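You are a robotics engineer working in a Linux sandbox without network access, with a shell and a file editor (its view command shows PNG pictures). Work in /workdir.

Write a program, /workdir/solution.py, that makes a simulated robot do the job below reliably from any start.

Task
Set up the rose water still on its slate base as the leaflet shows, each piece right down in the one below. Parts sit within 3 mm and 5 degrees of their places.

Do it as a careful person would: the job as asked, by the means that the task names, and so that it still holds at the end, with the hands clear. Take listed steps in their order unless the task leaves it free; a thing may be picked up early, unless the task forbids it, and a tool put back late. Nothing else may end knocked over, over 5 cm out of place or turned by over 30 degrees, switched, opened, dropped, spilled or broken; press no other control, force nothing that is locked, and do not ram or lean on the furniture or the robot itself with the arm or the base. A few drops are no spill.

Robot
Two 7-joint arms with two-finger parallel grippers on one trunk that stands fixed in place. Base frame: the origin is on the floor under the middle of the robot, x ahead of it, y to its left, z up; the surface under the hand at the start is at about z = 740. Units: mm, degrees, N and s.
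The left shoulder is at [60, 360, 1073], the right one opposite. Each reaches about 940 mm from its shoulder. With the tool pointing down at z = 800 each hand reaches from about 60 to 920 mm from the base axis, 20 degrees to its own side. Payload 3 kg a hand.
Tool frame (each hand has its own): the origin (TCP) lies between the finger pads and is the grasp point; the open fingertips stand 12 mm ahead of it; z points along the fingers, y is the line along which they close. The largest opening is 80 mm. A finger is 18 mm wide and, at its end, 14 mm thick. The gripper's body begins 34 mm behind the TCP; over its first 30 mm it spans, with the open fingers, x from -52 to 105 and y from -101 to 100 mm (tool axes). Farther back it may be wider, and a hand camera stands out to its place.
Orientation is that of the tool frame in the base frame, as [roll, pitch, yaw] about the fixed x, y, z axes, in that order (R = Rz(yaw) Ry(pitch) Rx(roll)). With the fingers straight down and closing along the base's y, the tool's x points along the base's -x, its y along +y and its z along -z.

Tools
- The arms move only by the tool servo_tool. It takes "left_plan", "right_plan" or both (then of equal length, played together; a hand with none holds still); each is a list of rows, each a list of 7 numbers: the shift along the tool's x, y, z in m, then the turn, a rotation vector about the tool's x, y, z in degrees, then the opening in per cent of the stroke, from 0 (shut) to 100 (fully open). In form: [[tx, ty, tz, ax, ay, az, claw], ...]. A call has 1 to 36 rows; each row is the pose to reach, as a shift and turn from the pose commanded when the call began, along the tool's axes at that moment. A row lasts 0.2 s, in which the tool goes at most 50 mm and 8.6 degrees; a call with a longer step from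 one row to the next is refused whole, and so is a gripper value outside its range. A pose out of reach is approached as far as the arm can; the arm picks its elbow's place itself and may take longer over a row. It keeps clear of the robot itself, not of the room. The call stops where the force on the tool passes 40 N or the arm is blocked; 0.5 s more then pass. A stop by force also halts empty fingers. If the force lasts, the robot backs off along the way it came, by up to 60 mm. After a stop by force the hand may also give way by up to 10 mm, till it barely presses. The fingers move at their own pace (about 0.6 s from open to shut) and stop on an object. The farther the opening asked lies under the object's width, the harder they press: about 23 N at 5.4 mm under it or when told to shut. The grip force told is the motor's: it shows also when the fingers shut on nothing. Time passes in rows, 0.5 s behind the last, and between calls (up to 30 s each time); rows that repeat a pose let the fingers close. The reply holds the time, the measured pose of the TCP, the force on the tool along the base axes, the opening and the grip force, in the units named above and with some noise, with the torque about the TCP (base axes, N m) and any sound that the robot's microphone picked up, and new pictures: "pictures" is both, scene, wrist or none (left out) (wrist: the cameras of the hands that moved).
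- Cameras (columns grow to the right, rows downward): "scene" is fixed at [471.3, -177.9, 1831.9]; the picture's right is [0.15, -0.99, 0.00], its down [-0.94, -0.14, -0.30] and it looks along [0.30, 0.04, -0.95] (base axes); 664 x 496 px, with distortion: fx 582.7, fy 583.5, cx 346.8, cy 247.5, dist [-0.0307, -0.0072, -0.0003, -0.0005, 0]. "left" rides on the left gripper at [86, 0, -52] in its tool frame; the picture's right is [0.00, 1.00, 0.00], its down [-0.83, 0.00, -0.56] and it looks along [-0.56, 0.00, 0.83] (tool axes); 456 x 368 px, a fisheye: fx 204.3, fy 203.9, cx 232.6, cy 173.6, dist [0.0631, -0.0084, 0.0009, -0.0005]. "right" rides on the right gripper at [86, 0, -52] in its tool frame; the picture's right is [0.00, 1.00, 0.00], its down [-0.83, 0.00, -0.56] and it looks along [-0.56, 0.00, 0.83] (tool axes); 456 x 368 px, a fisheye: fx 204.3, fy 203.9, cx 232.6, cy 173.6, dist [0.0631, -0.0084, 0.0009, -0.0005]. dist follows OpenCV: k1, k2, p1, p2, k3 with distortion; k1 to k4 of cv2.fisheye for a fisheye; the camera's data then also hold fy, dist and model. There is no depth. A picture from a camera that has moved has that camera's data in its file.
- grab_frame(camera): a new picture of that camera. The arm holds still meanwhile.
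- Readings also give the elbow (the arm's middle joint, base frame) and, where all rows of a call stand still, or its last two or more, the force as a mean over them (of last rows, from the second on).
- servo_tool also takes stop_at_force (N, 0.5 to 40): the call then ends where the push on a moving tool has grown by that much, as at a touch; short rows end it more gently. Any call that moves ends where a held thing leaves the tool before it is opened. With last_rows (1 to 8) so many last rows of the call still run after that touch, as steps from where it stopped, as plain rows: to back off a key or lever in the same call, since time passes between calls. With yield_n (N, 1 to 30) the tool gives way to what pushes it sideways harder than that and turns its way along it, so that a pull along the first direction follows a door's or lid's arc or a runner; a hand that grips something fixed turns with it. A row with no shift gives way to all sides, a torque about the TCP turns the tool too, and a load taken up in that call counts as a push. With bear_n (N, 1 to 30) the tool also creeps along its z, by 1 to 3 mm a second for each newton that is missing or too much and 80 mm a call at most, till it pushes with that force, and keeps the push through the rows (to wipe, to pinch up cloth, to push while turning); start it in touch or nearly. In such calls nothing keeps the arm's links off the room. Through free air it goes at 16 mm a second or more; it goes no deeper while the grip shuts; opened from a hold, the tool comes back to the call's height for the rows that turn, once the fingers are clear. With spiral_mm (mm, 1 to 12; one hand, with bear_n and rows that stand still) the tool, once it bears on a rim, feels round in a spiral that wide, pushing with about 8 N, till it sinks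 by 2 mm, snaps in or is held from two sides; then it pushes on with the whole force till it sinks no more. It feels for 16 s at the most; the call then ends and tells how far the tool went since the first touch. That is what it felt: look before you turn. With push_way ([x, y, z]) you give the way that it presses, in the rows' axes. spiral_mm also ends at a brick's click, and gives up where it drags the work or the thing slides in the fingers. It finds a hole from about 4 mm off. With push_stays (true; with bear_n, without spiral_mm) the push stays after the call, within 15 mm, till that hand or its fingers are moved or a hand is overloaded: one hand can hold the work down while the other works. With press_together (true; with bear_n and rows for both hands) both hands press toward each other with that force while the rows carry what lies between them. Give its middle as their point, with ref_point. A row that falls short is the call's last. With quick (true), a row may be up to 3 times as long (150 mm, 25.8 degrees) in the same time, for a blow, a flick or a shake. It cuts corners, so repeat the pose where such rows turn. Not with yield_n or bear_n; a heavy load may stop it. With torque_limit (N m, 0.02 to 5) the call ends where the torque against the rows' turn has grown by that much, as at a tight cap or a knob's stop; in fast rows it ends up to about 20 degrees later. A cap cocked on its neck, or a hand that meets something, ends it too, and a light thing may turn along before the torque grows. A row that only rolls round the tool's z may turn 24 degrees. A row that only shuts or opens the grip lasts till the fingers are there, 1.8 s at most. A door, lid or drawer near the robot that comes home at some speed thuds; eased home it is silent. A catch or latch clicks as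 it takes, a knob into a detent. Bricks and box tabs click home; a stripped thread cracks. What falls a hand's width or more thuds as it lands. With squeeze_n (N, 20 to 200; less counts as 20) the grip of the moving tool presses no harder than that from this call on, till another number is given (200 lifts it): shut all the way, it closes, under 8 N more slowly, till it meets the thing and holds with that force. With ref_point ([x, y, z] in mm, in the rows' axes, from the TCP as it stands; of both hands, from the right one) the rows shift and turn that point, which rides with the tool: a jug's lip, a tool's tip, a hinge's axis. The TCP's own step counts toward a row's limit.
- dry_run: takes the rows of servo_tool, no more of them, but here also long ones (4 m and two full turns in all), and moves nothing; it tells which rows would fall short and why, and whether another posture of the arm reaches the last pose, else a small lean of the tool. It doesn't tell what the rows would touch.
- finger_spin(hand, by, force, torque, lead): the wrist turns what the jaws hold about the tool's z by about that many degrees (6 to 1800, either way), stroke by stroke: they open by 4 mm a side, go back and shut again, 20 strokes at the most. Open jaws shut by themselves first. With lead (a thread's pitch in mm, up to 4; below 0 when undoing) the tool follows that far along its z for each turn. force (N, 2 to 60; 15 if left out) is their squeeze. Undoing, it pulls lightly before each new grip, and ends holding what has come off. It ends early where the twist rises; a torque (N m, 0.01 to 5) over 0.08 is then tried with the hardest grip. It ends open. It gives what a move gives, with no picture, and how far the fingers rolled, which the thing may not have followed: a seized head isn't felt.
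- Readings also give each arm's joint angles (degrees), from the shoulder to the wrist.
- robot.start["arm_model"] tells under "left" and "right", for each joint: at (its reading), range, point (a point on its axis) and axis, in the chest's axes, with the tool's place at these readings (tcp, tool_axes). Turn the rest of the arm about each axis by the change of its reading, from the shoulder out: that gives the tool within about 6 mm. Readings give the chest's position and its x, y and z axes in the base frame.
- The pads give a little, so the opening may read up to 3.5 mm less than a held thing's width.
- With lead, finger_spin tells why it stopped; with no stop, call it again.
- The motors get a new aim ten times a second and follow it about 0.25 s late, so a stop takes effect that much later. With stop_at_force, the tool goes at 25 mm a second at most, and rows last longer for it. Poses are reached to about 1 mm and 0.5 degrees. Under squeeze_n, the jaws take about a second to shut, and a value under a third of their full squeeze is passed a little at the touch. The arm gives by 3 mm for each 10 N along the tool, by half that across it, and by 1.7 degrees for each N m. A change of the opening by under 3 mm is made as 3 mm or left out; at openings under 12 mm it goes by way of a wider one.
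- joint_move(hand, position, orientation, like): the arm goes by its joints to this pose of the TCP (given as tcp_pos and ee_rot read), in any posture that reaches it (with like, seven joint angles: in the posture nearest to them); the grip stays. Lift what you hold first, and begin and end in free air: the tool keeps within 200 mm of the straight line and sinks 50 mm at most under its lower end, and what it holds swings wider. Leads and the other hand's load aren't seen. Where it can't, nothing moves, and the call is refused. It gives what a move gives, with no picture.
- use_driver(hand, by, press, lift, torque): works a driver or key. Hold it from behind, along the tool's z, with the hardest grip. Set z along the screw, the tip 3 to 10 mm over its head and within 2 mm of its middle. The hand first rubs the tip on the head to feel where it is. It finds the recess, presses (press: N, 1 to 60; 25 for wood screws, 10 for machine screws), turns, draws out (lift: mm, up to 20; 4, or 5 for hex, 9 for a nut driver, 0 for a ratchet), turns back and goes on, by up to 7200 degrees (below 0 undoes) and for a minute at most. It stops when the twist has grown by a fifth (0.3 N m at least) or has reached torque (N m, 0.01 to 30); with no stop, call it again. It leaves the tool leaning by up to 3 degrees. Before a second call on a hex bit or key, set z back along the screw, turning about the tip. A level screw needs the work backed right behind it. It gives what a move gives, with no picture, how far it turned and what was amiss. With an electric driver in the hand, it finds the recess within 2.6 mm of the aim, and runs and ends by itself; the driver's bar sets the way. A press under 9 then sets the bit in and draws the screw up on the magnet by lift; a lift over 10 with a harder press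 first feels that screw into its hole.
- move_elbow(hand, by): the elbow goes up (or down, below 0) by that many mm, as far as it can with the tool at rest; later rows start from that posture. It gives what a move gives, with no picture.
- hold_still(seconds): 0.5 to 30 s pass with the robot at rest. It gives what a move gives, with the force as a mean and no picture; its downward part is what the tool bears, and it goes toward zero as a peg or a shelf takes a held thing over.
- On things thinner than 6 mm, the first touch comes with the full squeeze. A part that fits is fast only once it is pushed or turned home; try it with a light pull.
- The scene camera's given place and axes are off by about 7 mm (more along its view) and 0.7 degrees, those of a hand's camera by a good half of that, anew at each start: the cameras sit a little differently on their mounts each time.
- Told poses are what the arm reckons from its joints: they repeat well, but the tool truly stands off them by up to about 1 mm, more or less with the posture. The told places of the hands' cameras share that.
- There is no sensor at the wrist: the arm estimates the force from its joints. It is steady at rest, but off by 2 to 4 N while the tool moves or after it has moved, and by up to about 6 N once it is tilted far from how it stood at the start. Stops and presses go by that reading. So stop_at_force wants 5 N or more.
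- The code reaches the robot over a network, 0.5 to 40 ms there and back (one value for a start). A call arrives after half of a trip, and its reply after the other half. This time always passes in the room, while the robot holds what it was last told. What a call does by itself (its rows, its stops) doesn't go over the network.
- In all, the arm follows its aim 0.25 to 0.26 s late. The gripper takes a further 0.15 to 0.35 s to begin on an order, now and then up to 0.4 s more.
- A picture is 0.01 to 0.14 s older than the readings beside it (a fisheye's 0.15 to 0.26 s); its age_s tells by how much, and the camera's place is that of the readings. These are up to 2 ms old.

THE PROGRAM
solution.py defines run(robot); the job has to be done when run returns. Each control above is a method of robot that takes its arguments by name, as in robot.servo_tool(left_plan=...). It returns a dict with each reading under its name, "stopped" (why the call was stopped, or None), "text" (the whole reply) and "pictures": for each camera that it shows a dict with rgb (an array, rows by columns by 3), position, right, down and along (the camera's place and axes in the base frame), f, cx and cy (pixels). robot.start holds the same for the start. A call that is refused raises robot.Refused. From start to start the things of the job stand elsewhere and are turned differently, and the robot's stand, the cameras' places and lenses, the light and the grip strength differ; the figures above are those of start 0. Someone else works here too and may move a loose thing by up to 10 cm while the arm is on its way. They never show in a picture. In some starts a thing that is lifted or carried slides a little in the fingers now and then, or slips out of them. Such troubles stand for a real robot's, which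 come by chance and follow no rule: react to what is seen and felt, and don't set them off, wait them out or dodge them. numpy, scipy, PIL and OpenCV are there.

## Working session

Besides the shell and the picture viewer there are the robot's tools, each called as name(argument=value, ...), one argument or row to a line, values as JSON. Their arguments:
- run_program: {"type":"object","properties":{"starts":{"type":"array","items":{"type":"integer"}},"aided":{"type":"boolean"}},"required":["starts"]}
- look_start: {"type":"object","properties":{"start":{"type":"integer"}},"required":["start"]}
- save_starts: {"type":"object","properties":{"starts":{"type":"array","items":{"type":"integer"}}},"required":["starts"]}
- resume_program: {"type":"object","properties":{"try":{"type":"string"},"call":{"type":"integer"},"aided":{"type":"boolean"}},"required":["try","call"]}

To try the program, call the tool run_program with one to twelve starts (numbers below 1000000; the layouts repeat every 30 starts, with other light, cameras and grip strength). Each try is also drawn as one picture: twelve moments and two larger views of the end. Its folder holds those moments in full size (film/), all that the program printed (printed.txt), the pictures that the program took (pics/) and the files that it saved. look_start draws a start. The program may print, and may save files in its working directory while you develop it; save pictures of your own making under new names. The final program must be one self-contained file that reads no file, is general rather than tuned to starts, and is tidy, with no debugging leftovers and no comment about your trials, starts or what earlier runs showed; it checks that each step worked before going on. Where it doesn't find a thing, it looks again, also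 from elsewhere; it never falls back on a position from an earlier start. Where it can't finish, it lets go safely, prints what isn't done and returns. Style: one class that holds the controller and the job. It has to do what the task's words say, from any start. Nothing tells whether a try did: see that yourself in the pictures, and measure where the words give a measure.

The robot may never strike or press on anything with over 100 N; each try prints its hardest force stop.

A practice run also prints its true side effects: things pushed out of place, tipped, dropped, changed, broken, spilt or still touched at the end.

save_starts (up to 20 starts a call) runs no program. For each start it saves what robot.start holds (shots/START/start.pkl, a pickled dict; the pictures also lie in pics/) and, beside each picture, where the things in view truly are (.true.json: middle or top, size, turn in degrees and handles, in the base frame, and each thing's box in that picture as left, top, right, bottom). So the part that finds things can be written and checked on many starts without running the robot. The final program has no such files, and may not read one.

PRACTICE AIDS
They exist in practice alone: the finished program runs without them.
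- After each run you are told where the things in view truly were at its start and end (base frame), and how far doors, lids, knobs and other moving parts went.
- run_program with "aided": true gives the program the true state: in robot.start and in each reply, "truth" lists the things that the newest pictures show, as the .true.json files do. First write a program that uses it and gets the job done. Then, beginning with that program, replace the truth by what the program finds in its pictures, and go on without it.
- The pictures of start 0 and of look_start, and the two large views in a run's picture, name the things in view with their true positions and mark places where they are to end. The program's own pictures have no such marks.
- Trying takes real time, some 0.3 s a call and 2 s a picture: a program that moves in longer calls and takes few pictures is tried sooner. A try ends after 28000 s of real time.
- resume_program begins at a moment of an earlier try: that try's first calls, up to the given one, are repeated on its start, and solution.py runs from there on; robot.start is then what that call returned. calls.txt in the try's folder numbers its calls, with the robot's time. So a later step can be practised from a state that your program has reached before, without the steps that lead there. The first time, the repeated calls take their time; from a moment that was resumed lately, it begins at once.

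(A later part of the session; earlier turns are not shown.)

View /workdir/pics/sheet0.png

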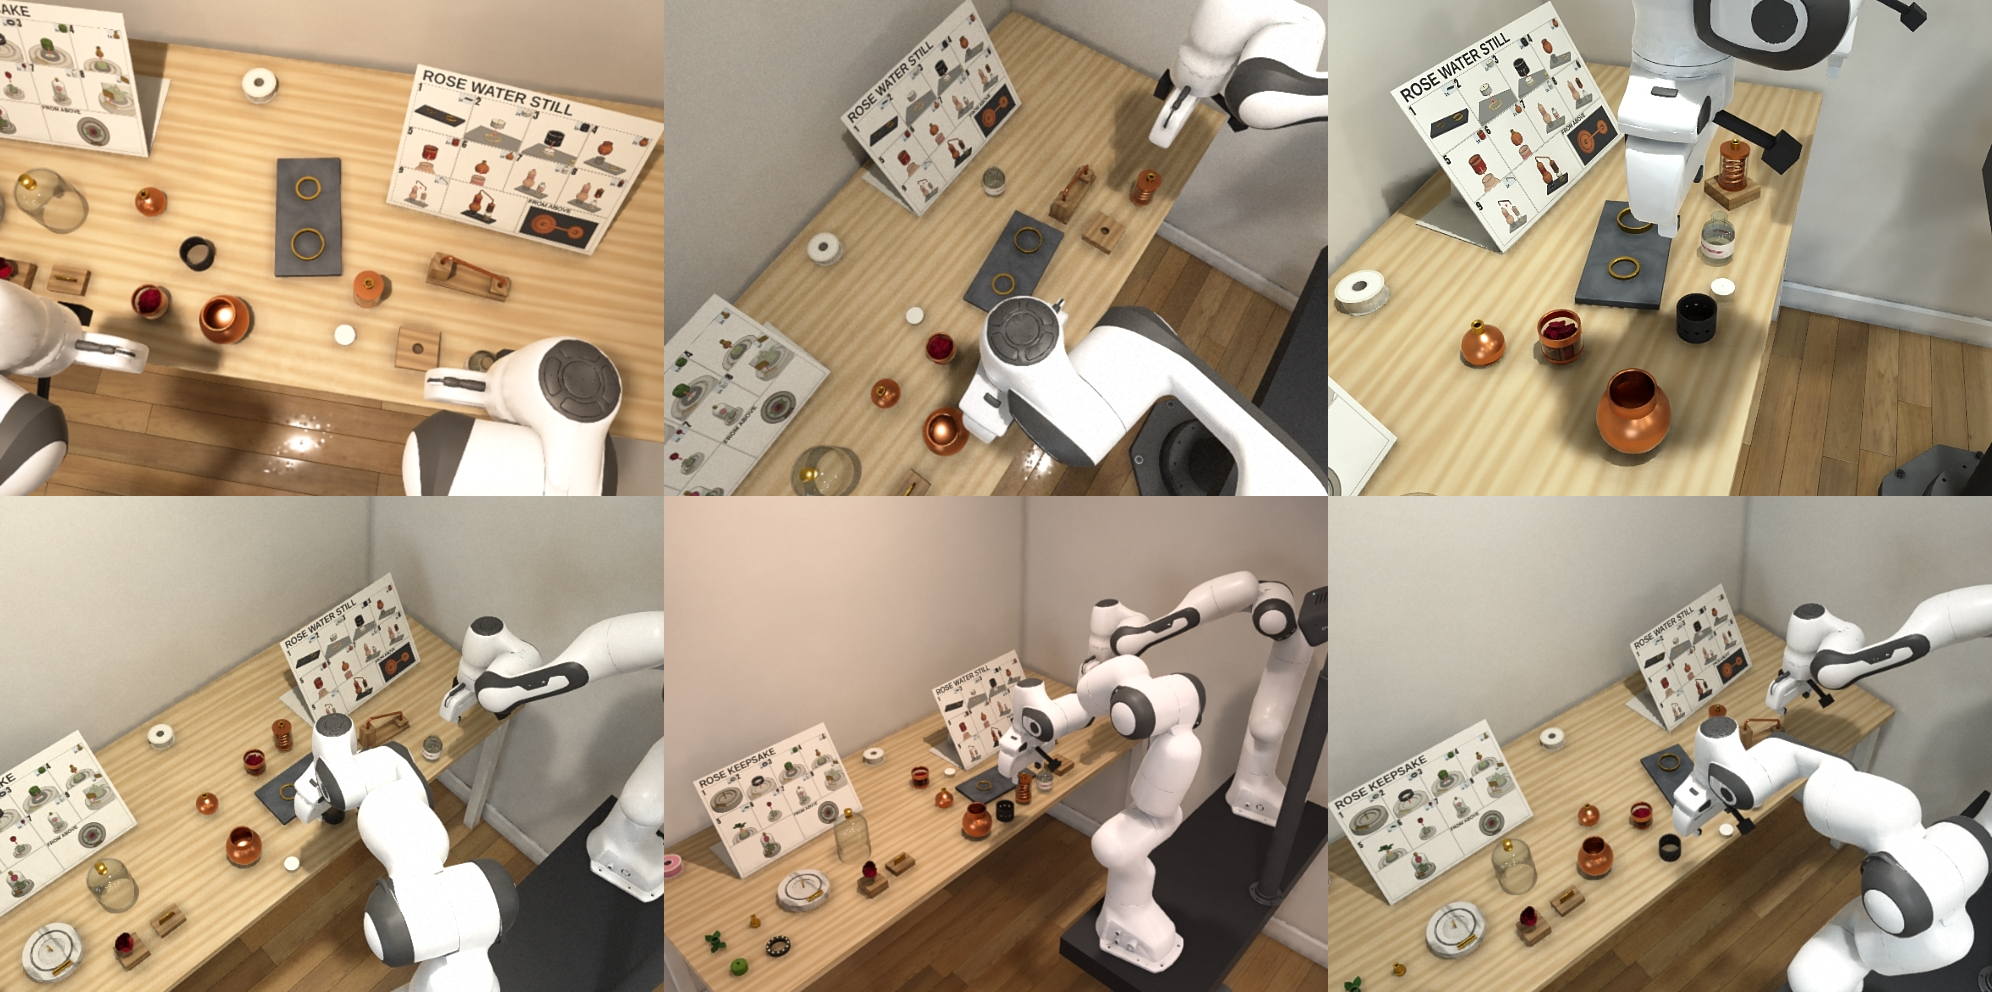

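```bash
cd /workdir; cat > tab.py <<'E'
import json,pickle,numpy as np
names=['slate base','tea light','stove sleeve','copper boiler','petal column','onion head','rose water bottle','coil cooler','swan neck pipe','cooler block']
L={}
for s in range(40):
    T=L.setdefault(s%30,{})
    for c in ['scene','left','right']:
        for t in json.load(open(f'shots/{s}/pics/000_{c}.true.json'))['things']:
            T.setdefault(t['name'],t)
json.dump(L,open('layouts.json','w'))
print(names)
for s,T in L.items():
    print(s,' | '.join('%4d %4d'%tuple(T[n]['centre'][:2])+(' %4d'%T[n]['yaw'] if n in('slate base','swan neck pipe','cooler block') else '')+('*' if T[n]['foot_top_z'][0]!=740 and n!='swan neck pipe' else '') if n in T else '?' for n in names))
print({n for T in L.values() for n in T})
print({(n,tuple(T[n]['size']),tuple(T[n]['foot_top_z'])) for T in L.values() for n in T})
import cv2
im=np.full((5*330,6*330*1,3),255,np.uint8)
im=np.full((6*300,5*480,3),255,np.uint8)
for s,T in L.items():
    o=np.array([(s%5)*480,(s//5)*300])
    def P(x,y): return o+np.array([(650-y)*0.4,(1100-x)*0.4])
    cv2.rectangle(im,tuple(o),tuple(o+[479,299]),(0,0,0))
    cv2.putText(im,str(s),tuple(o+[5,20]),0,0.6,(0,0,0))
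    cv2.circle(im,tuple(P(500,0).astype(int)),3,(0,0,255),-1)
    for n,t in T.items():
        x,y,_=t['centre'];a=np.radians(t['yaw']);w,h,_=t['size']
        if y>640: continue
        if abs(w-h)<3 and 'block' not in n:
            cv2.circle(im,tuple(P(x,y).astype(int)),int(w*0.2),(200,0,0))
        else:
            pts=[P(x+i*w/2*np.cos(a)-j*h/2*np.sin(a),y+i*w/2*np.sin(a)+j*h/2*np.cos(a)) for i,j in((1,1),(1,-1),(-1,-1),(-1,1))]
            cv2.polylines(im,[np.int32(pts)],True,(0,120,0))
        cv2.putText(im,n.split()[0][:3] if n!='rose water bottle' else 'bot',tuple((P(x,y)+[-10,4]).astype(int)),0,0.4,(0,0,0))
cv2.imwrite('pics/layouts.png',im)
E
python3 tab.py
```

```text
['slate base', 'tea light', 'stove sleeve', 'copper boiler', 'petal column', 'onion head', 'rose water bottle', 'coil cooler', 'swan neck pipe', 'cooler block']
0  863  -39 -170 |  636 -148 |  747  160 |  627   76 |  639  222 |  842  280 |  614 -402 |  719 -178 |  780 -368  -96 |  630 -285  -90
1  756   -1  -84 |  869  221 |  660  222 |  666  370 |  773  247 |  815  383 |  914 -143 |  603 -321 |  744 -235  -87 |  630 -185  -90
2  780   50  -80 |  611   99 |  632  180 |  661  370 |  802  274 |  907  307 |  640   15 |  653 -163* |  768 -192  -96 |  653 -163 -129
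3  745  105  -90 |  577  286 |  619  110 |  684  352 |  876  175 |  864  345 |  583 -222 |  885   67 |  726 -175  -96 |  630  -85  -90
4  727  127  -96 |  877  199 |  591  233 |  603  345 |  909  301 |  777  318 |  590   41 |  601  135 |  776 -137 -109 |  630  -85  -90
5  764  134  -13 |  550  161 |  603  314 |  698  482 |  727  306 |  833  406 |  570   34 |  841  -84 |  727 -160 -105 |  630  -85  -90
6  736 -104  -92 |  853  -94 |  613  -32 |  729  137 |  846  108 |  807  281 |  592 -194 |  847 -281 |  757 -364  -88 |  630 -285  -90
7  764   93  -87 |  599  122 |  609  214 |  677  348 |  914  206 |  834  339 |  648 -158 |  619    1* |  791 -180  -83 |  619    1  -99
8  768  -15  -88 |  735  225 |  617  143 |  617  283 |  908  110 |  780  395 |  600   31 |  638 -163* |  749 -240  -81 |  638 -163  -95
9  776   10  -90 |  667   21 |  622  133 |  641  381 |  630  209 |  732  247 |  575  -36 |  833 -180 |  750 -218  -98 |  630 -185  -90
10  769   60  178 |  590  -77 |  585  111 |  584  243 |  720  267 |  623  341 |  828 -102 |  658 -186* |  755 -245  -91 |  658 -186  -78
11  831   25 -180 |  752  -95 |  730  140 |  667  250 |  836  169 |  785  333 |  625   14 |  664 -325 |  750 -235  -90 |  630 -185  -90
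12  759  113  -96 |  620   98 |  744  318 |  619  276 |  698  415 |  833  376 |  618   12 |  847 -192 |  734 -167  -90 |  630  -85  -90
13  783  122  -89 |  653  361 |  640  221 |  653  488 |  939  215 |  740  343 |  698 -191 |  630  114 |  785 -137  -86 |  630  -85  -90
14  750   57  -90 |  629   91 |  616  216 |  660  383 |  870  267 |  916  354 |  611  -40 |  614 -265 |  783 -197 -109 |  630 -135  -90
15  780    2   89 |  668   46 |  606  127 |  709  317 |  709  194 |  912  174 |  654  -80 |  649 -284 |  755 -283 -100 |  630 -185  -90
16  771  -65 -100 |  557  -23 |  610   48 |  669  266 |  676  141 |  874  142 |  601 -117 |  664 -406 |  795 -343  -60 |  630 -285  -90
17  778  -83  -83 |  586  -11 |  632   71 |  667  195 |  868  226 |  862  140 |  623 -217 |  645 -319* |  806 -357 -101 |  645 -319  -89
18  767  -76  -89 |  576   85 |  606  292 |  693  136 |  891  132 |  695  259 |  643  -76 |  633 -388 |  750 -339  -90 |  630 -285  -90
19  820  130  179 |  589  162 |  594  253 |  612  428 |  783  251 |  737  435 |  613   29 |  602 -214 |  717 -111  -97 |  630  -85  -90
20  752   53   92 |  590  118 |  596  212 |  657  333 |  825  244 |  819  366 |  629  -43 |  912 -141 |  768 -229  -79 |  630 -135  -90
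21  788   64  -89 |  623  177 |  719  437 |  684  305 |  876  258 |  877  415 |  670   30 |  613 -268 |  803 -220 -126 |  630 -135  -90
22  791   39 -173 |  666 -103 |  657  255 |  785  216 |  680  358 |  588   24 |  746 -139 |  833 -122 |  720 -268  -98 |  630 -185  -90
23  761 -111  -93 |  628   26 |  665  294 |  635  122 |  836   88 |  907  198 |  618 -183 |  618 -101 |  792 -340  -98 |  630 -285  -90
24  783  -42  -95 |  812  149 |  652  243 |  610   95 |  731  151 |  920  178 |  630  -24 |  675 -448 |  780 -282 -103 |  630 -285  -90
25  712    5  -86 |  829  161 |  821  404 |  625  323 |  578   18 |  747  262 |  632 -275 |  609 -178* |  764 -273  -93 |  609 -178  -91
26  783   -1   93 |  655   72 |  602  151 |  657  262 |  796  229 |  617  382 |  643   -9 |  851 -206 |  756 -235  -75 |  630 -185  -90
27  748   98   91 |  608  167 |  599  256 |  644  401 |  778  317 |  912  383 |  847  -92 |  660 -153* |  750 -135  -90 |  660 -153  -70
28  738 -106  -91 |  597  -58 |  592   66 |  581  189 |  811   80 |  729  257 |  607 -147 |  873 -180 |  864 -340  -73 |  630 -285  -90
29  765   13  -92 |  671 -285 |  625   99 |  620  302 |  784  204 |  790  336 |  588   14 |  828 -260 |  750 -235  -90 |  630 -185  -90
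{'swan neck pipe', 'leaflet', 'marble plinth', 'glass dome', 'cooler block', 'petal column', 'onion head', 'pipe rest', 'rose head', 'stove sleeve', 'slate base', 'name plate', 'tea light', 'copper boiler', 'rose water bottle', 'plate block', 'coil cooler', 'rose block'}
{('rose block', (60.0, 60.0, 30.0), (740.0, 770.0)), ('leaflet', (420.0, 193.0, 265.0), (740.0, 1005.0)), ('rose water bottle', (54.0, 54.0, 85.0), (740.0, 825.0)), ('name plate', (40.0, 3.0, 27.0), (752.0, 779.0)), ('petal column', (59.0, 59.0, 56.0), (740.0, 796.0)), ('slate base', (250.0, 130.0, 28.0), (740.0, 768.0)), ('stove sleeve', (58.0, 58.0, 45.0), (740.0, 785.0)), ('marble plinth', (136.0, 136.0, 54.0), (740.0, 793.0)), ('pipe rest', (156.0, 50.0, 75.0), (740.0, 815.0)), ('coil cooler', (54.0, 54.0, 105.0), (740.0, 845.0)), ('swan neck pipe', (130.0, 8.0, 100.0), (752.0, 852.0)), ('tea light', (38.0, 38.0, 16.0), (740.0, 756.0)), ('plate block', (70.0, 50.0, 20.0), (740.0, 760.0)), ('onion head', (59.0, 59.0, 60.0), (740.0, 800.0)), ('cooler block', (75.0, 75.0, 26.0), (740.0, 766.0)), ('copper boiler', (92.0, 90.0, 92.0), (740.0, 832.0)), ('rose head', (43.0, 43.0, 85.0), (744.0, 831.0)), ('glass dome', (96.0, 96.0, 165.0), (740.0, 905.0)), ('coil cooler', (54.0, 54.0, 105.0), (750.0, 855.0))}
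```

View /workdir/pics/layouts.png

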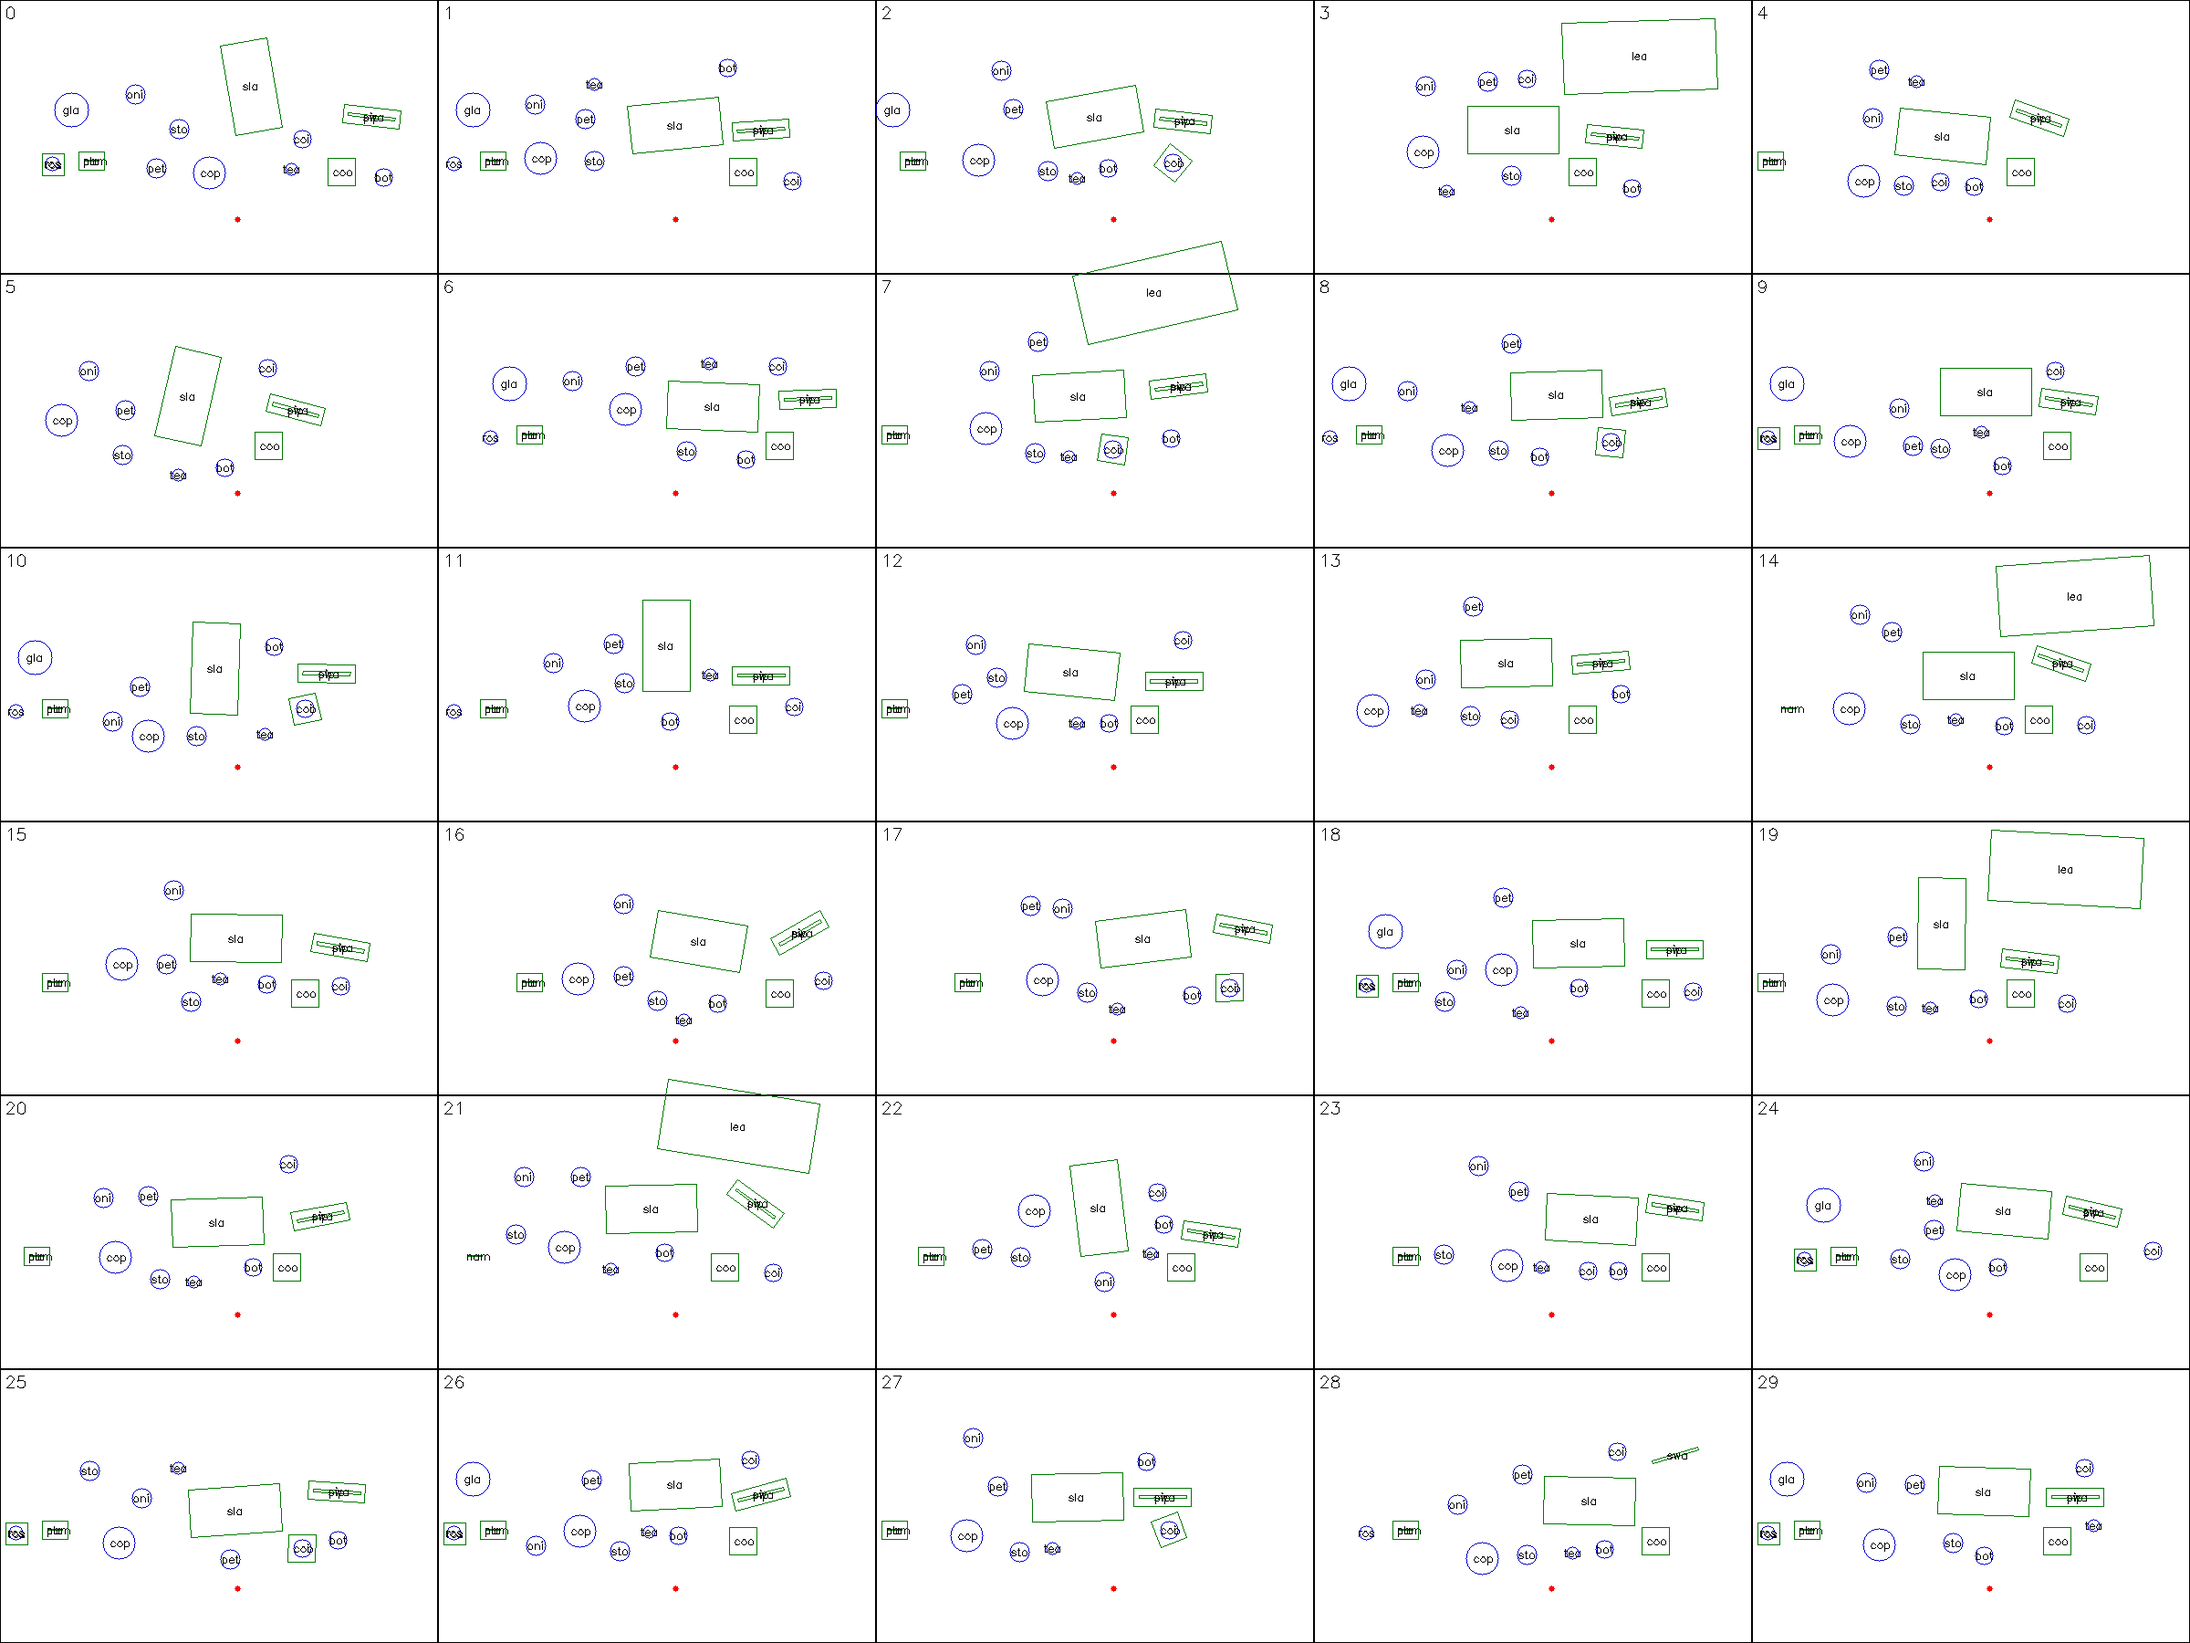

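```bash
cd /workdir; cat shots/3/pics/*.true.json | python3 -c "
import sys,re
s=sys.stdin.read()
print(re.findall(r'\{\"name\": \"leaflet\".*?\}',s))"
mkdir -p dev; cat > dev/base.py <<'E'
import numpy as np, pickle, cv2
from scipy.spatial.transform import Rotation as Rot
def down(yaw=0.0, pitch=0.0):
    # yaw 0: camera on the robot's side; pitch>0: fingers lean forward
    return (Rot.from_euler('z',yaw,degrees=True)*Rot.from_euler('y',-pitch,degrees=True)).as_matrix()@np.diag([-1.,1,-1])
CAMP=np.array([86.,0,-52])
class Dev:
    def __init__(s,robot):
        s.r=robot; s.last=robot.start; s.claw={'left':100,'right':100}; s.n=0
    def pose(s,h):
        return np.array(s.last[h+'_tcp_pos'],float),Rot.from_euler('xyz',s.last[h+'_ee_rot'],degrees=True).as_matrix()
    def move(s,h,p,R=None,claw=None,step=45,**kw):
        if claw is not None: s.claw[h]=claw
        while True:
            p0,R0=s.pose(h)
            if R is None: R=R0
            d=R0.T@(np.array(p,float)-p0); rv=Rot.from_matrix(R0.T@R).as_rotvec(degrees=True)
            n=int(max(1,np.ceil(np.linalg.norm(d)/step),np.ceil(np.linalg.norm(rv)/8)))
            rows=[[*(d*k/n/1000),*(rv*k/n),s.claw[h]] for k in range(1,min(n,35)+1)]
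            rows.append(rows[-1])
            s.last=s.r.servo_tool(**{h+'_plan':[[float(v) for v in r] for r in rows]},**kw)
            if n<=35 or s.last['stopped']: break
        if s.last['stopped']: print('stopped',s.last['stopped'])
        e=np.linalg.norm(s.pose(h)[0]-p)
        if e>3: print('short',h,p,e)
        return s.last
    def snap(s,c,name):
        r=s.r.grab_frame(camera=c)
        p=r['pictures'][c]
        pickle.dump(dict(pic=p,truth=r.get('truth'),read={k:v for k,v in r.items() if k not in('pictures','truth')}),open(f'{name}.pkl','wb'))
        cv2.imwrite(f'{name}.png',p['rgb'][:,:,::-1])
        return r
    def aim(s,h,target,dist,yaw,pitch):
        R=down(yaw,pitch)
        along=R@np.array([-0.5616,0,0.8274])
        cam=np.array(target,float)-along*dist
        return cam-R@CAMP,R
E
cat dev/base.py > solution.py; cat >> solution.py <<'E'
def run(robot):
    d=Dev(robot)
    T={t['name']:t for t in robot.start['truth']} if isinstance(robot.start['truth'],list) else robot.start['truth']
    print(T)
    h='right'
    k=0
    d.move(h,[700,-300,1080],down(0,20))
    r=d.snap(h,'l0'); print(r['text']); print(r.get('truth'))
    for y in(-140,-240,-340,-440):
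      for (x,z,p) in ((830,1010,15),(800,930,15)):
        d.move(h,[x,y,z],down(0,p))
        d.snap(h,f'leaf{k}');k+=1
    d.move(h,[700,-300,1080],down(0,0))
E
```

```text
[]
```

run_program(
  starts=[3],
  aided=true,
)

```text
start 3: the program ran to its end; ended at 16 s after 19 calls; force stops 0; side effects: none; picture: runs/004_start3/film.png
truly, at the start (base frame, mm): slate base middle [745.0, 105.0, 754.0], turned -90.0 degrees; tea light middle [577.0, 286.0, 748.0], turned -159.0 degrees; stove sleeve middle [619.0, 110.0, 762.0], turned 34.0 degrees; copper boiler middle [684.0, 352.0, 786.0], turned 50.0 degrees; petal column middle [876.0, 175.0, 768.0], turned -159.0 degrees; onion head middle [864.0, 345.0, 770.0], turned -87.0 degrees; rose water bottle middle [583.0, -222.0, 782.0], turned 87.0 degrees; coil cooler middle [885.0, 67.0, 792.0], turned -103.0 degrees; swan neck pipe middle [726.0, -175.0, 802.0], turned -96.0 degrees; cooler block middle [630.0, -85.0, 753.0], turned -90.0 degrees; pipe rest middle [726.0, -174.0, 777.0], turned -96.0 degrees
truly, at the end (base frame, mm): slate base middle [745.0, 105.0, 754.0], turned -90.0 degrees; tea light middle [577.0, 286.0, 748.0], turned -159.0 degrees; stove sleeve middle [619.0, 110.0, 762.0], turned 34.0 degrees; copper boiler middle [684.0, 352.0, 786.0], turned 50.0 degrees; petal column middle [876.0, 175.0, 768.0], turned -159.0 degrees; onion head middle [864.0, 345.0, 770.0], turned -87.0 degrees; rose water bottle middle [583.0, -222.0, 782.0], turned 87.0 degrees; coil cooler middle [885.0, 67.0, 792.0], turned -103.0 degrees; swan neck pipe middle [726.0, -175.0, 802.0], turned -96.0 degrees; pipe rest middle [726.0, -174.0, 777.0], turned -96.0 degrees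; leaflet middle [946.0, -243.0, 873.0], turned -88.0 degrees; cooler block middle [630.0, -85.0, 753.0], turned -90.0 degrees
le': {'name': 'rose water bottle', 'centre': [583.0, -222.0, 782.0], 'size': [54.0, 54.0, 85.0], 'yaw': 87.0, 'tilt': 0, 'foot_top_z': [740.0, 825.0]}, 'coil cooler': {'name': 'coil cooler', 'centre': [885.0, 67.0, 792.0], 'size': [54.0, 54.0, 105.0], 'yaw': -103.0, 'tilt': 0, 'foot_top_z': [740.0, 845.0]}, 'swan neck pipe': {'name': 'swan neck pipe', 'centre': [726.0, -175.0, 802.0], 'size': [130.0, 8.0, 100.0], 'yaw': -96.0, 'tilt': 0, 'foot_top_z': [752.0, 852.0]}, 'cooler block': {'name': 'cooler block', 'centre': [630.0, -85.0, 753.0], 'size': [75.0, 75.0, 26.0], 'yaw': -90.0, 'tilt': 0, 'foot_top_z': [740.0, 766.0]}, 'pipe rest': {'name': 'pipe rest', 'centre': [726.0, -174.0, 777.0], 'size': [156.0, 50.0, 75.0], 'yaw': -96.0, 'tilt': 0, 'foot_top_z': [740.0, 815.0]}}
taken
[{'name': 'slate base', 'centre': [745.0, 105.0, 754.0], 'size': [250.0, 130.0, 28.0], 'yaw': -90.0, 'tilt': 0, 'foot_top_z': [740.0, 768.0]}, {'name': 'tea light', 'centre': [577.0, 286.0, 748.0], 'size': [38.0, 38.0, 16.0], 'yaw': -159.0, 'tilt': 0, 'foot_top_z': [740.0, 756.0]}, {'name': 'stove sleeve', 'centre': [619.0, 110.0, 762.0], 'size': [58.0, 58.0, 45.0], 'yaw': 34.0, 'tilt': 0, 'foot_top_z': [740.0, 785.0]}, {'name': 'copper boiler', 'centre': [684.0, 352.0, 786.0], 'size': [92.0, 90.0, 92.0], 'yaw': 50.0, 'tilt': 0, 'foot_top_z': [740.0, 832.0]}, {'name': 'petal column', 'centre': [876.0, 175.0, 768.0], 'size': [59.0, 59.0, 56.0], 'yaw': -159.0, 'tilt': 0, 'foot_top_z': [740.0, 796.0]}, {'name': 'onion head', 'centre': [864.0, 345.0, 770.0], 'size': [59.0, 59.0, 60.0], 'yaw': -87.0, 'tilt': 0, 'foot_top_z': [740.0, 800.0]}, {'name': 'rose water bottle', 'centre':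 [583.0, -222.0, 782.0], 'size': [54.0, 54.0, 85.0], 'yaw': 87.0, 'tilt': 0, 'foot_top_z': [740.0, 825.0]}, {'name': 'coil cooler', 'centre': [885.0, 67.0, 792.0], 'size': [54.0, 54.0, 105.0], 'yaw': -103.0, 'tilt': 0, 'foot_top_z': [740.0, 845.0]}, {'name': 'swan neck pipe', 'centre': [726.0, -175.0, 802.0], 'size': [130.0, 8.0, 100.0], 'yaw': -96.0, 'tilt': 0, 'foot_top_z': [752.0, 852.0]}, {'name': 'pipe rest', 'centre': [726.0, -174.0, 777.0], 'size': [156.0, 50.0, 75.0], 'yaw': -96.0, 'tilt': 0, 'foot_top_z': [740.0, 815.0]}, {'name': 'leaflet', 'centre': [946.0, -243.0, 873.0], 'size': [420.0, 193.0, 265.0], 'yaw': -88.0, 'tilt': 0, 'foot_top_z': [740.0, 1005.0]}, {'name': 'cooler block', 'centre': [630.0, -85.0, 753.0], 'size': [75.0, 75.0, 26.0], 'yaw': -90.0, 'tilt': 0, 'foot_top_z': [740.0, 766.0]}]
```

```bash
cd /workdir; ls runs/004_start3 runs/004_start3/*/ ; cat runs/004_start3/calls.txt | head -30; cat > dev/mont.py <<'E'
import sys,cv2,numpy as np
# mont.py out cols scale rot files...
out,cols,sc,rot=sys.argv[1],int(sys.argv[2]),float(sys.argv[3]),int(sys.argv[4])
ims=[]
for f in sys.argv[5:]:
    im=cv2.imread(f)
    if rot: im=cv2.rotate(im,cv2.ROTATE_180)
    im=cv2.resize(im,None,fx=sc,fy=sc,interpolation=cv2.INTER_CUBIC)
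    cv2.putText(im,f.split('/')[-1][:-4],(3,14),0,0.5,(0,255,0),1)
    ims.append(im)
h=max(i.shape[0] for i in ims);w=max(i.shape[1] for i in ims)
M=np.zeros((h*((len(ims)+cols-1)//cols),w*cols,3),np.uint8)
for k,i in enumerate(ims): M[k//cols*h:k//cols*h+i.shape[0],k%cols*w:k%cols*w+i.shape[1]]=i
cv2.imwrite(out,M)
E
python3 dev/mont.py pics/m.png 3 1.4 1 runs/004_start3/l0.png runs/004_start3/leaf*.png
```

```text
runs/004_start3:
calls.txt
film
film.png
l0.pkl
l0.png
leaf0.pkl
leaf0.png
leaf1.pkl
leaf1.png
leaf2.pkl
leaf2.png
leaf3.pkl
leaf3.png
leaf4.pkl
leaf4.png
leaf5.pkl
leaf5.png
leaf6.pkl
leaf6.png
leaf7.pkl
leaf7.png
pics
printed.txt
solution.py

runs/004_start3/film/:
00_0s.png
01_0s.png
02_7s.png
03_7s.png
04_7s.png
05_7s.png
06_13s.png
07_13s.png
08_13s.png
09_13s.png
10_16s.png
11_16s.png

runs/004_start3/pics/:
000_left.json
000_left.png
000_right.json
000_right.png
000_scene.json
000_scene.png
002_right.json
002_right.png
004_right.json
004_right.png
006_right.json
006_right.png
009_right.json
009_right.png
011_right.json
011_right.png
013_right.json
013_right.png
015_right.json
015_right.png
018_right.json
018_right.png
020_right.json
020_right.png
1 1.8 s servo_tool
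2 1.8 s grab_frame
3 3.5 s servo_tool
4 3.6 s grab_frame
5 4.8 s servo_tool
6 4.8 s grab_frame
7 6.9 s servo_tool
8 6.9 s grab_frame
9 8.8 s servo_tool
10 8.9 s grab_frame
11 10.2 s servo_tool
12 10.3 s grab_frame
13 11.4 s servo_tool
14 11.5 s grab_frame
15 13.0 s servo_tool
16 13.0 s grab_frame
17 14.2 s servo_tool
18 14.2 s grab_frame
19 16.2 s servo_tool
```

View /workdir/pics/m.png

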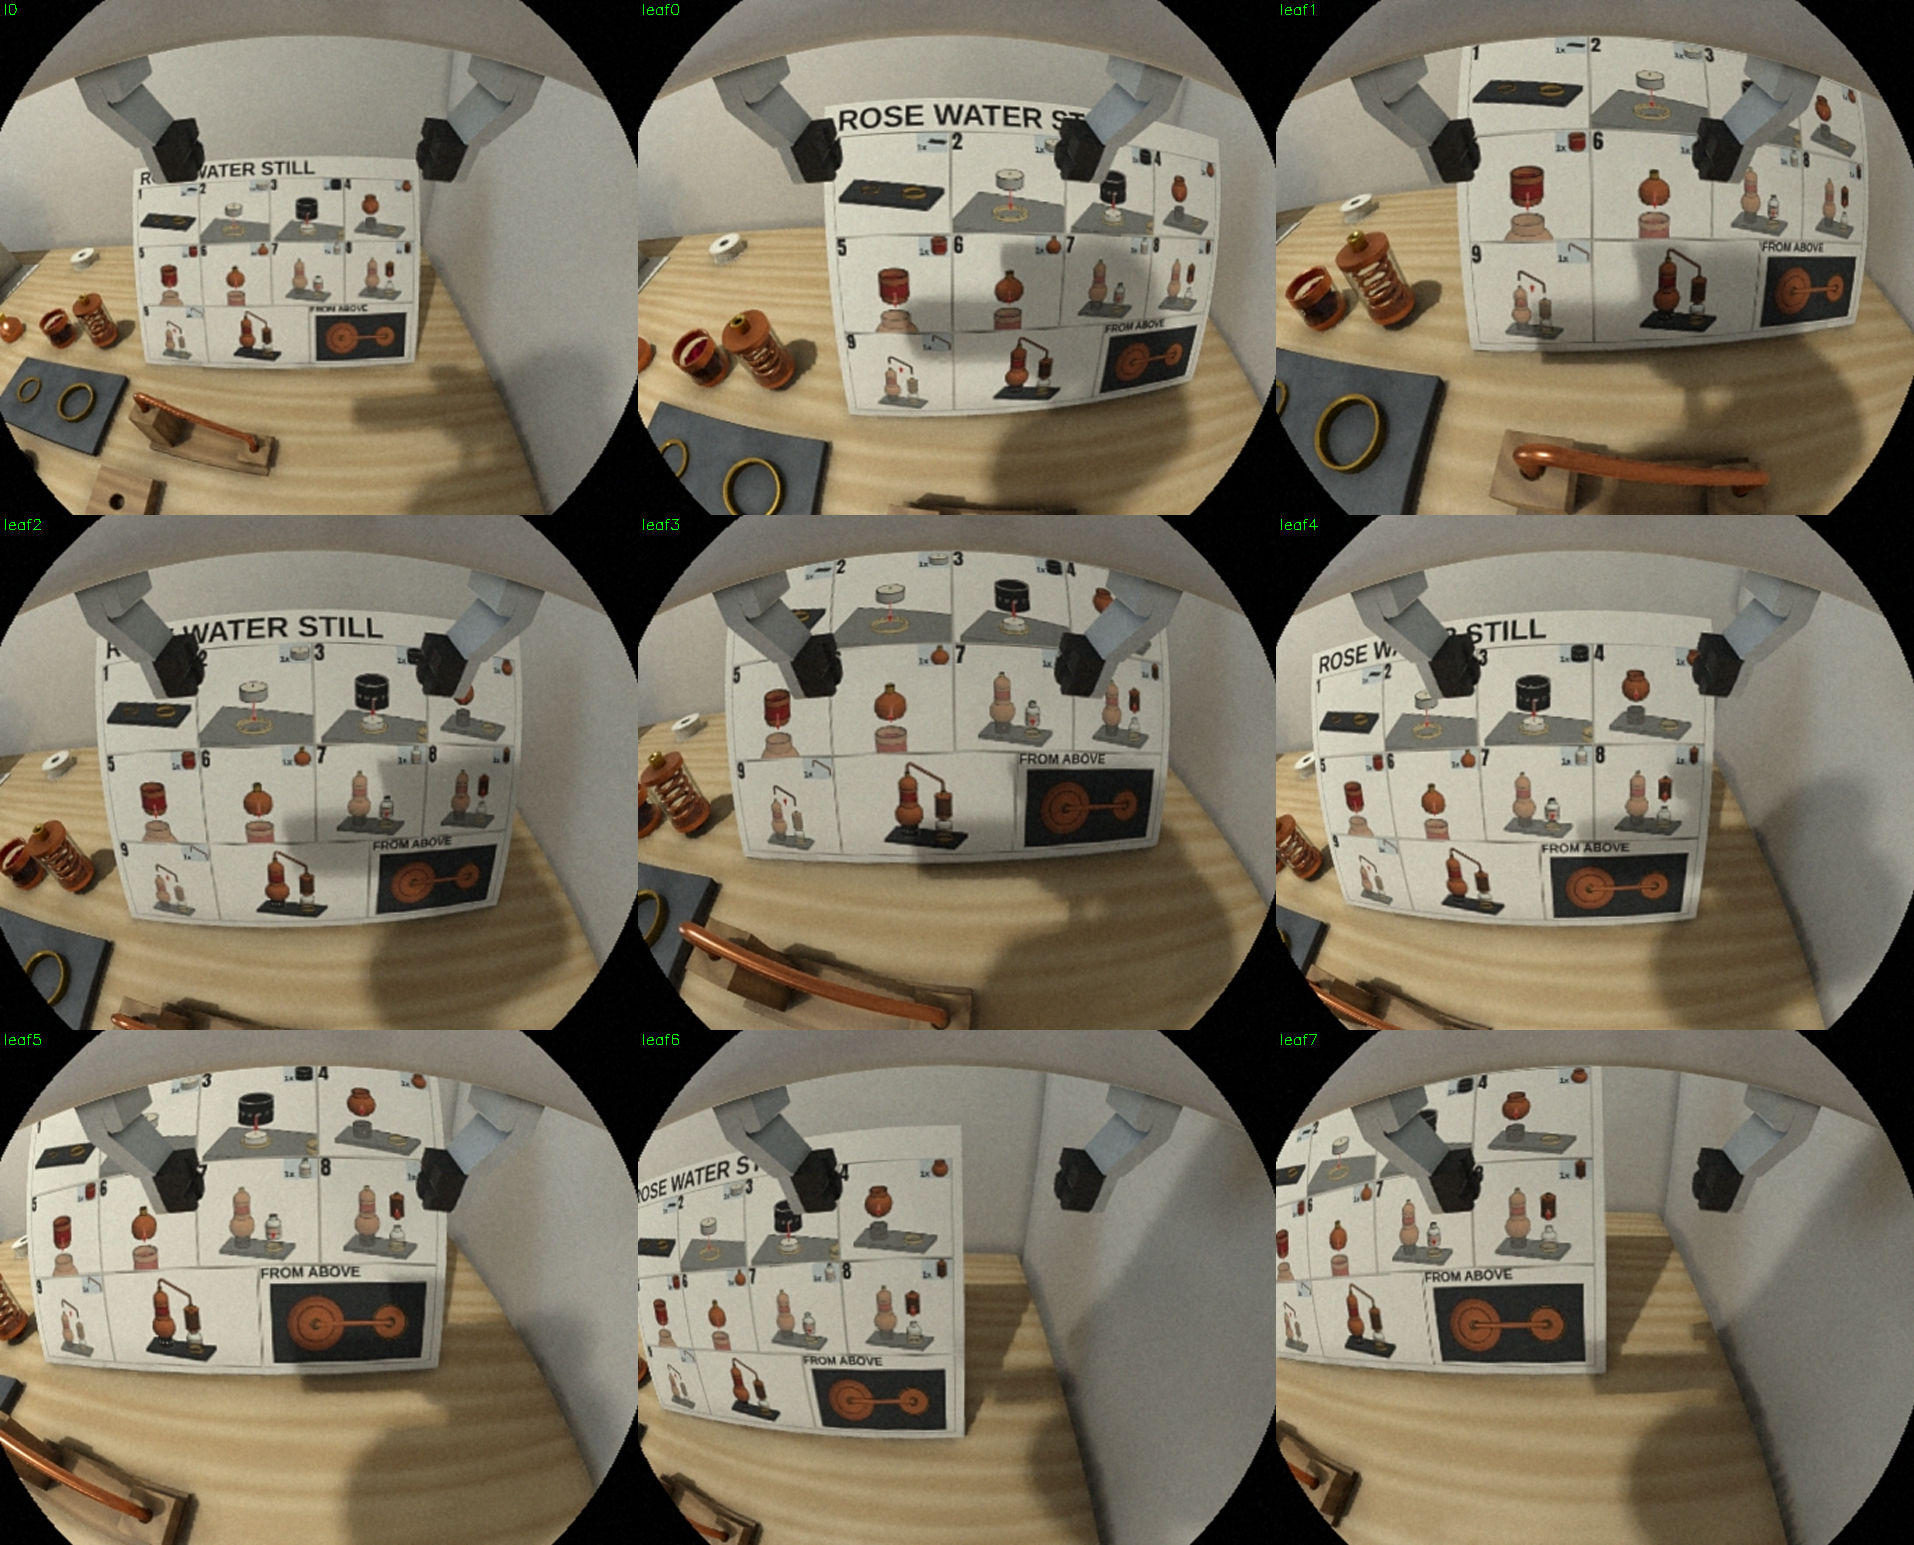

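View /workdir/runs/004_start3/film.png

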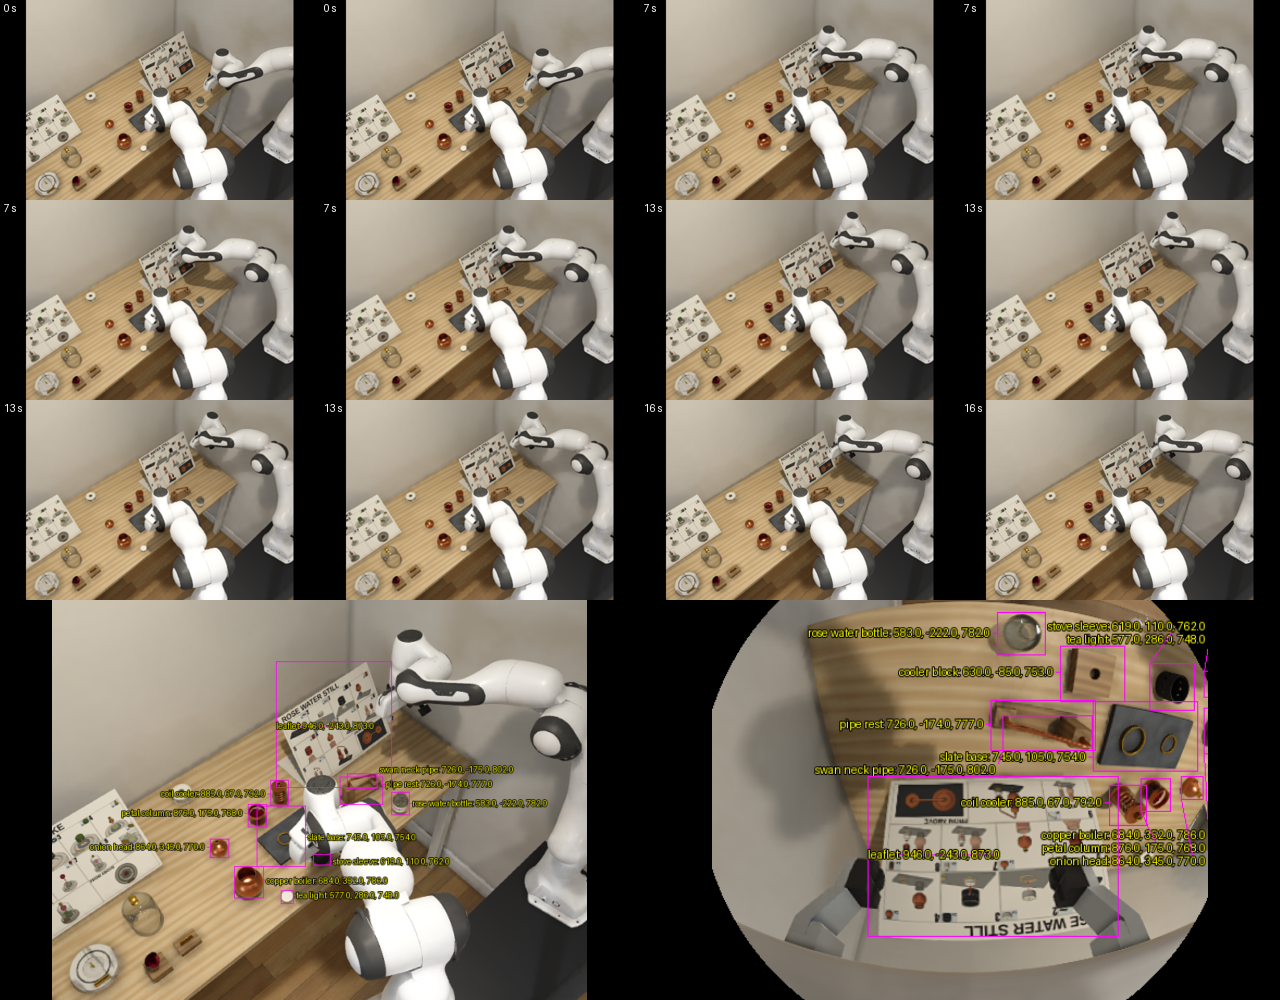

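```bash
cd /workdir; cat dev/base.py > solution.py; cat >> solution.py <<'E'
def run(robot):
    d=Dev(robot)
    T={t['name']:t for t in robot.start['truth']}
    def shots(h,n,tag):
        c=np.array(T[n]['centre']);top=T[n]['foot_top_z'][1]
        p,R=d.pose(h)
        d.move(h,[p[0],p[1],960],down(0,0))
        d.move(h,[c[0],c[1],960],down(0,0))
        # from above
        d.move(h,[c[0]+60,c[1],max(top+45,870)],down(0,0)); d.snap(h,tag+'_top')
        d.move(h,[c[0],c[1],max(top+20,850)],down(0,0)); d.snap(h,tag+'_obl')
        d.move(h,[c[0],c[1],960],down(0,0))
    def side(h,n,tag,back=45,dz=0):
        c=np.array(T[n]['centre']);top=T[n]['foot_top_z'][1]
        d.move(h,[c[0]-back-30,c[1],960],down(0,0))
        d.move(h,[c[0]-back-30,c[1],c[2]+40],down(0,35))
        d.move(h,[c[0]-back,c[1],max(c[2]+20+dz,790)],down(0,35)); d.snap(h,tag+'_side')
        d.move(h,[c[0]-back-30,c[1],c[2]+40],down(0,35))
        d.move(h,[c[0]-back-30,c[1],960],down(0,0))
    for n,tag in (('stove sleeve','sleeve'),('coil cooler','cooler'),('rose water bottle','bottle'),('copper boiler','boiler'),('petal column','petal'),('onion head','onion'),('tea light','tea')):
        shots('left',n,tag)
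        if tag in('sleeve','cooler','bottle','boiler'): side('left',n,tag,back=60 if tag=='boiler' else 45)
    shots('left','slate base','slate')
    d.move('left',[550,350,1000],down(0,0))
    shots('right','swan neck pipe','pipe')
    shots('right','cooler block','block')
    d.move('right',[660,-137,960],down(0,0))
    d.move('right',[690,-137,860],down(0,35));d.snap('right','pipe_side')
    d.move('right',[660,-137,960],down(0,0))
E
```

```text
(no output)
```

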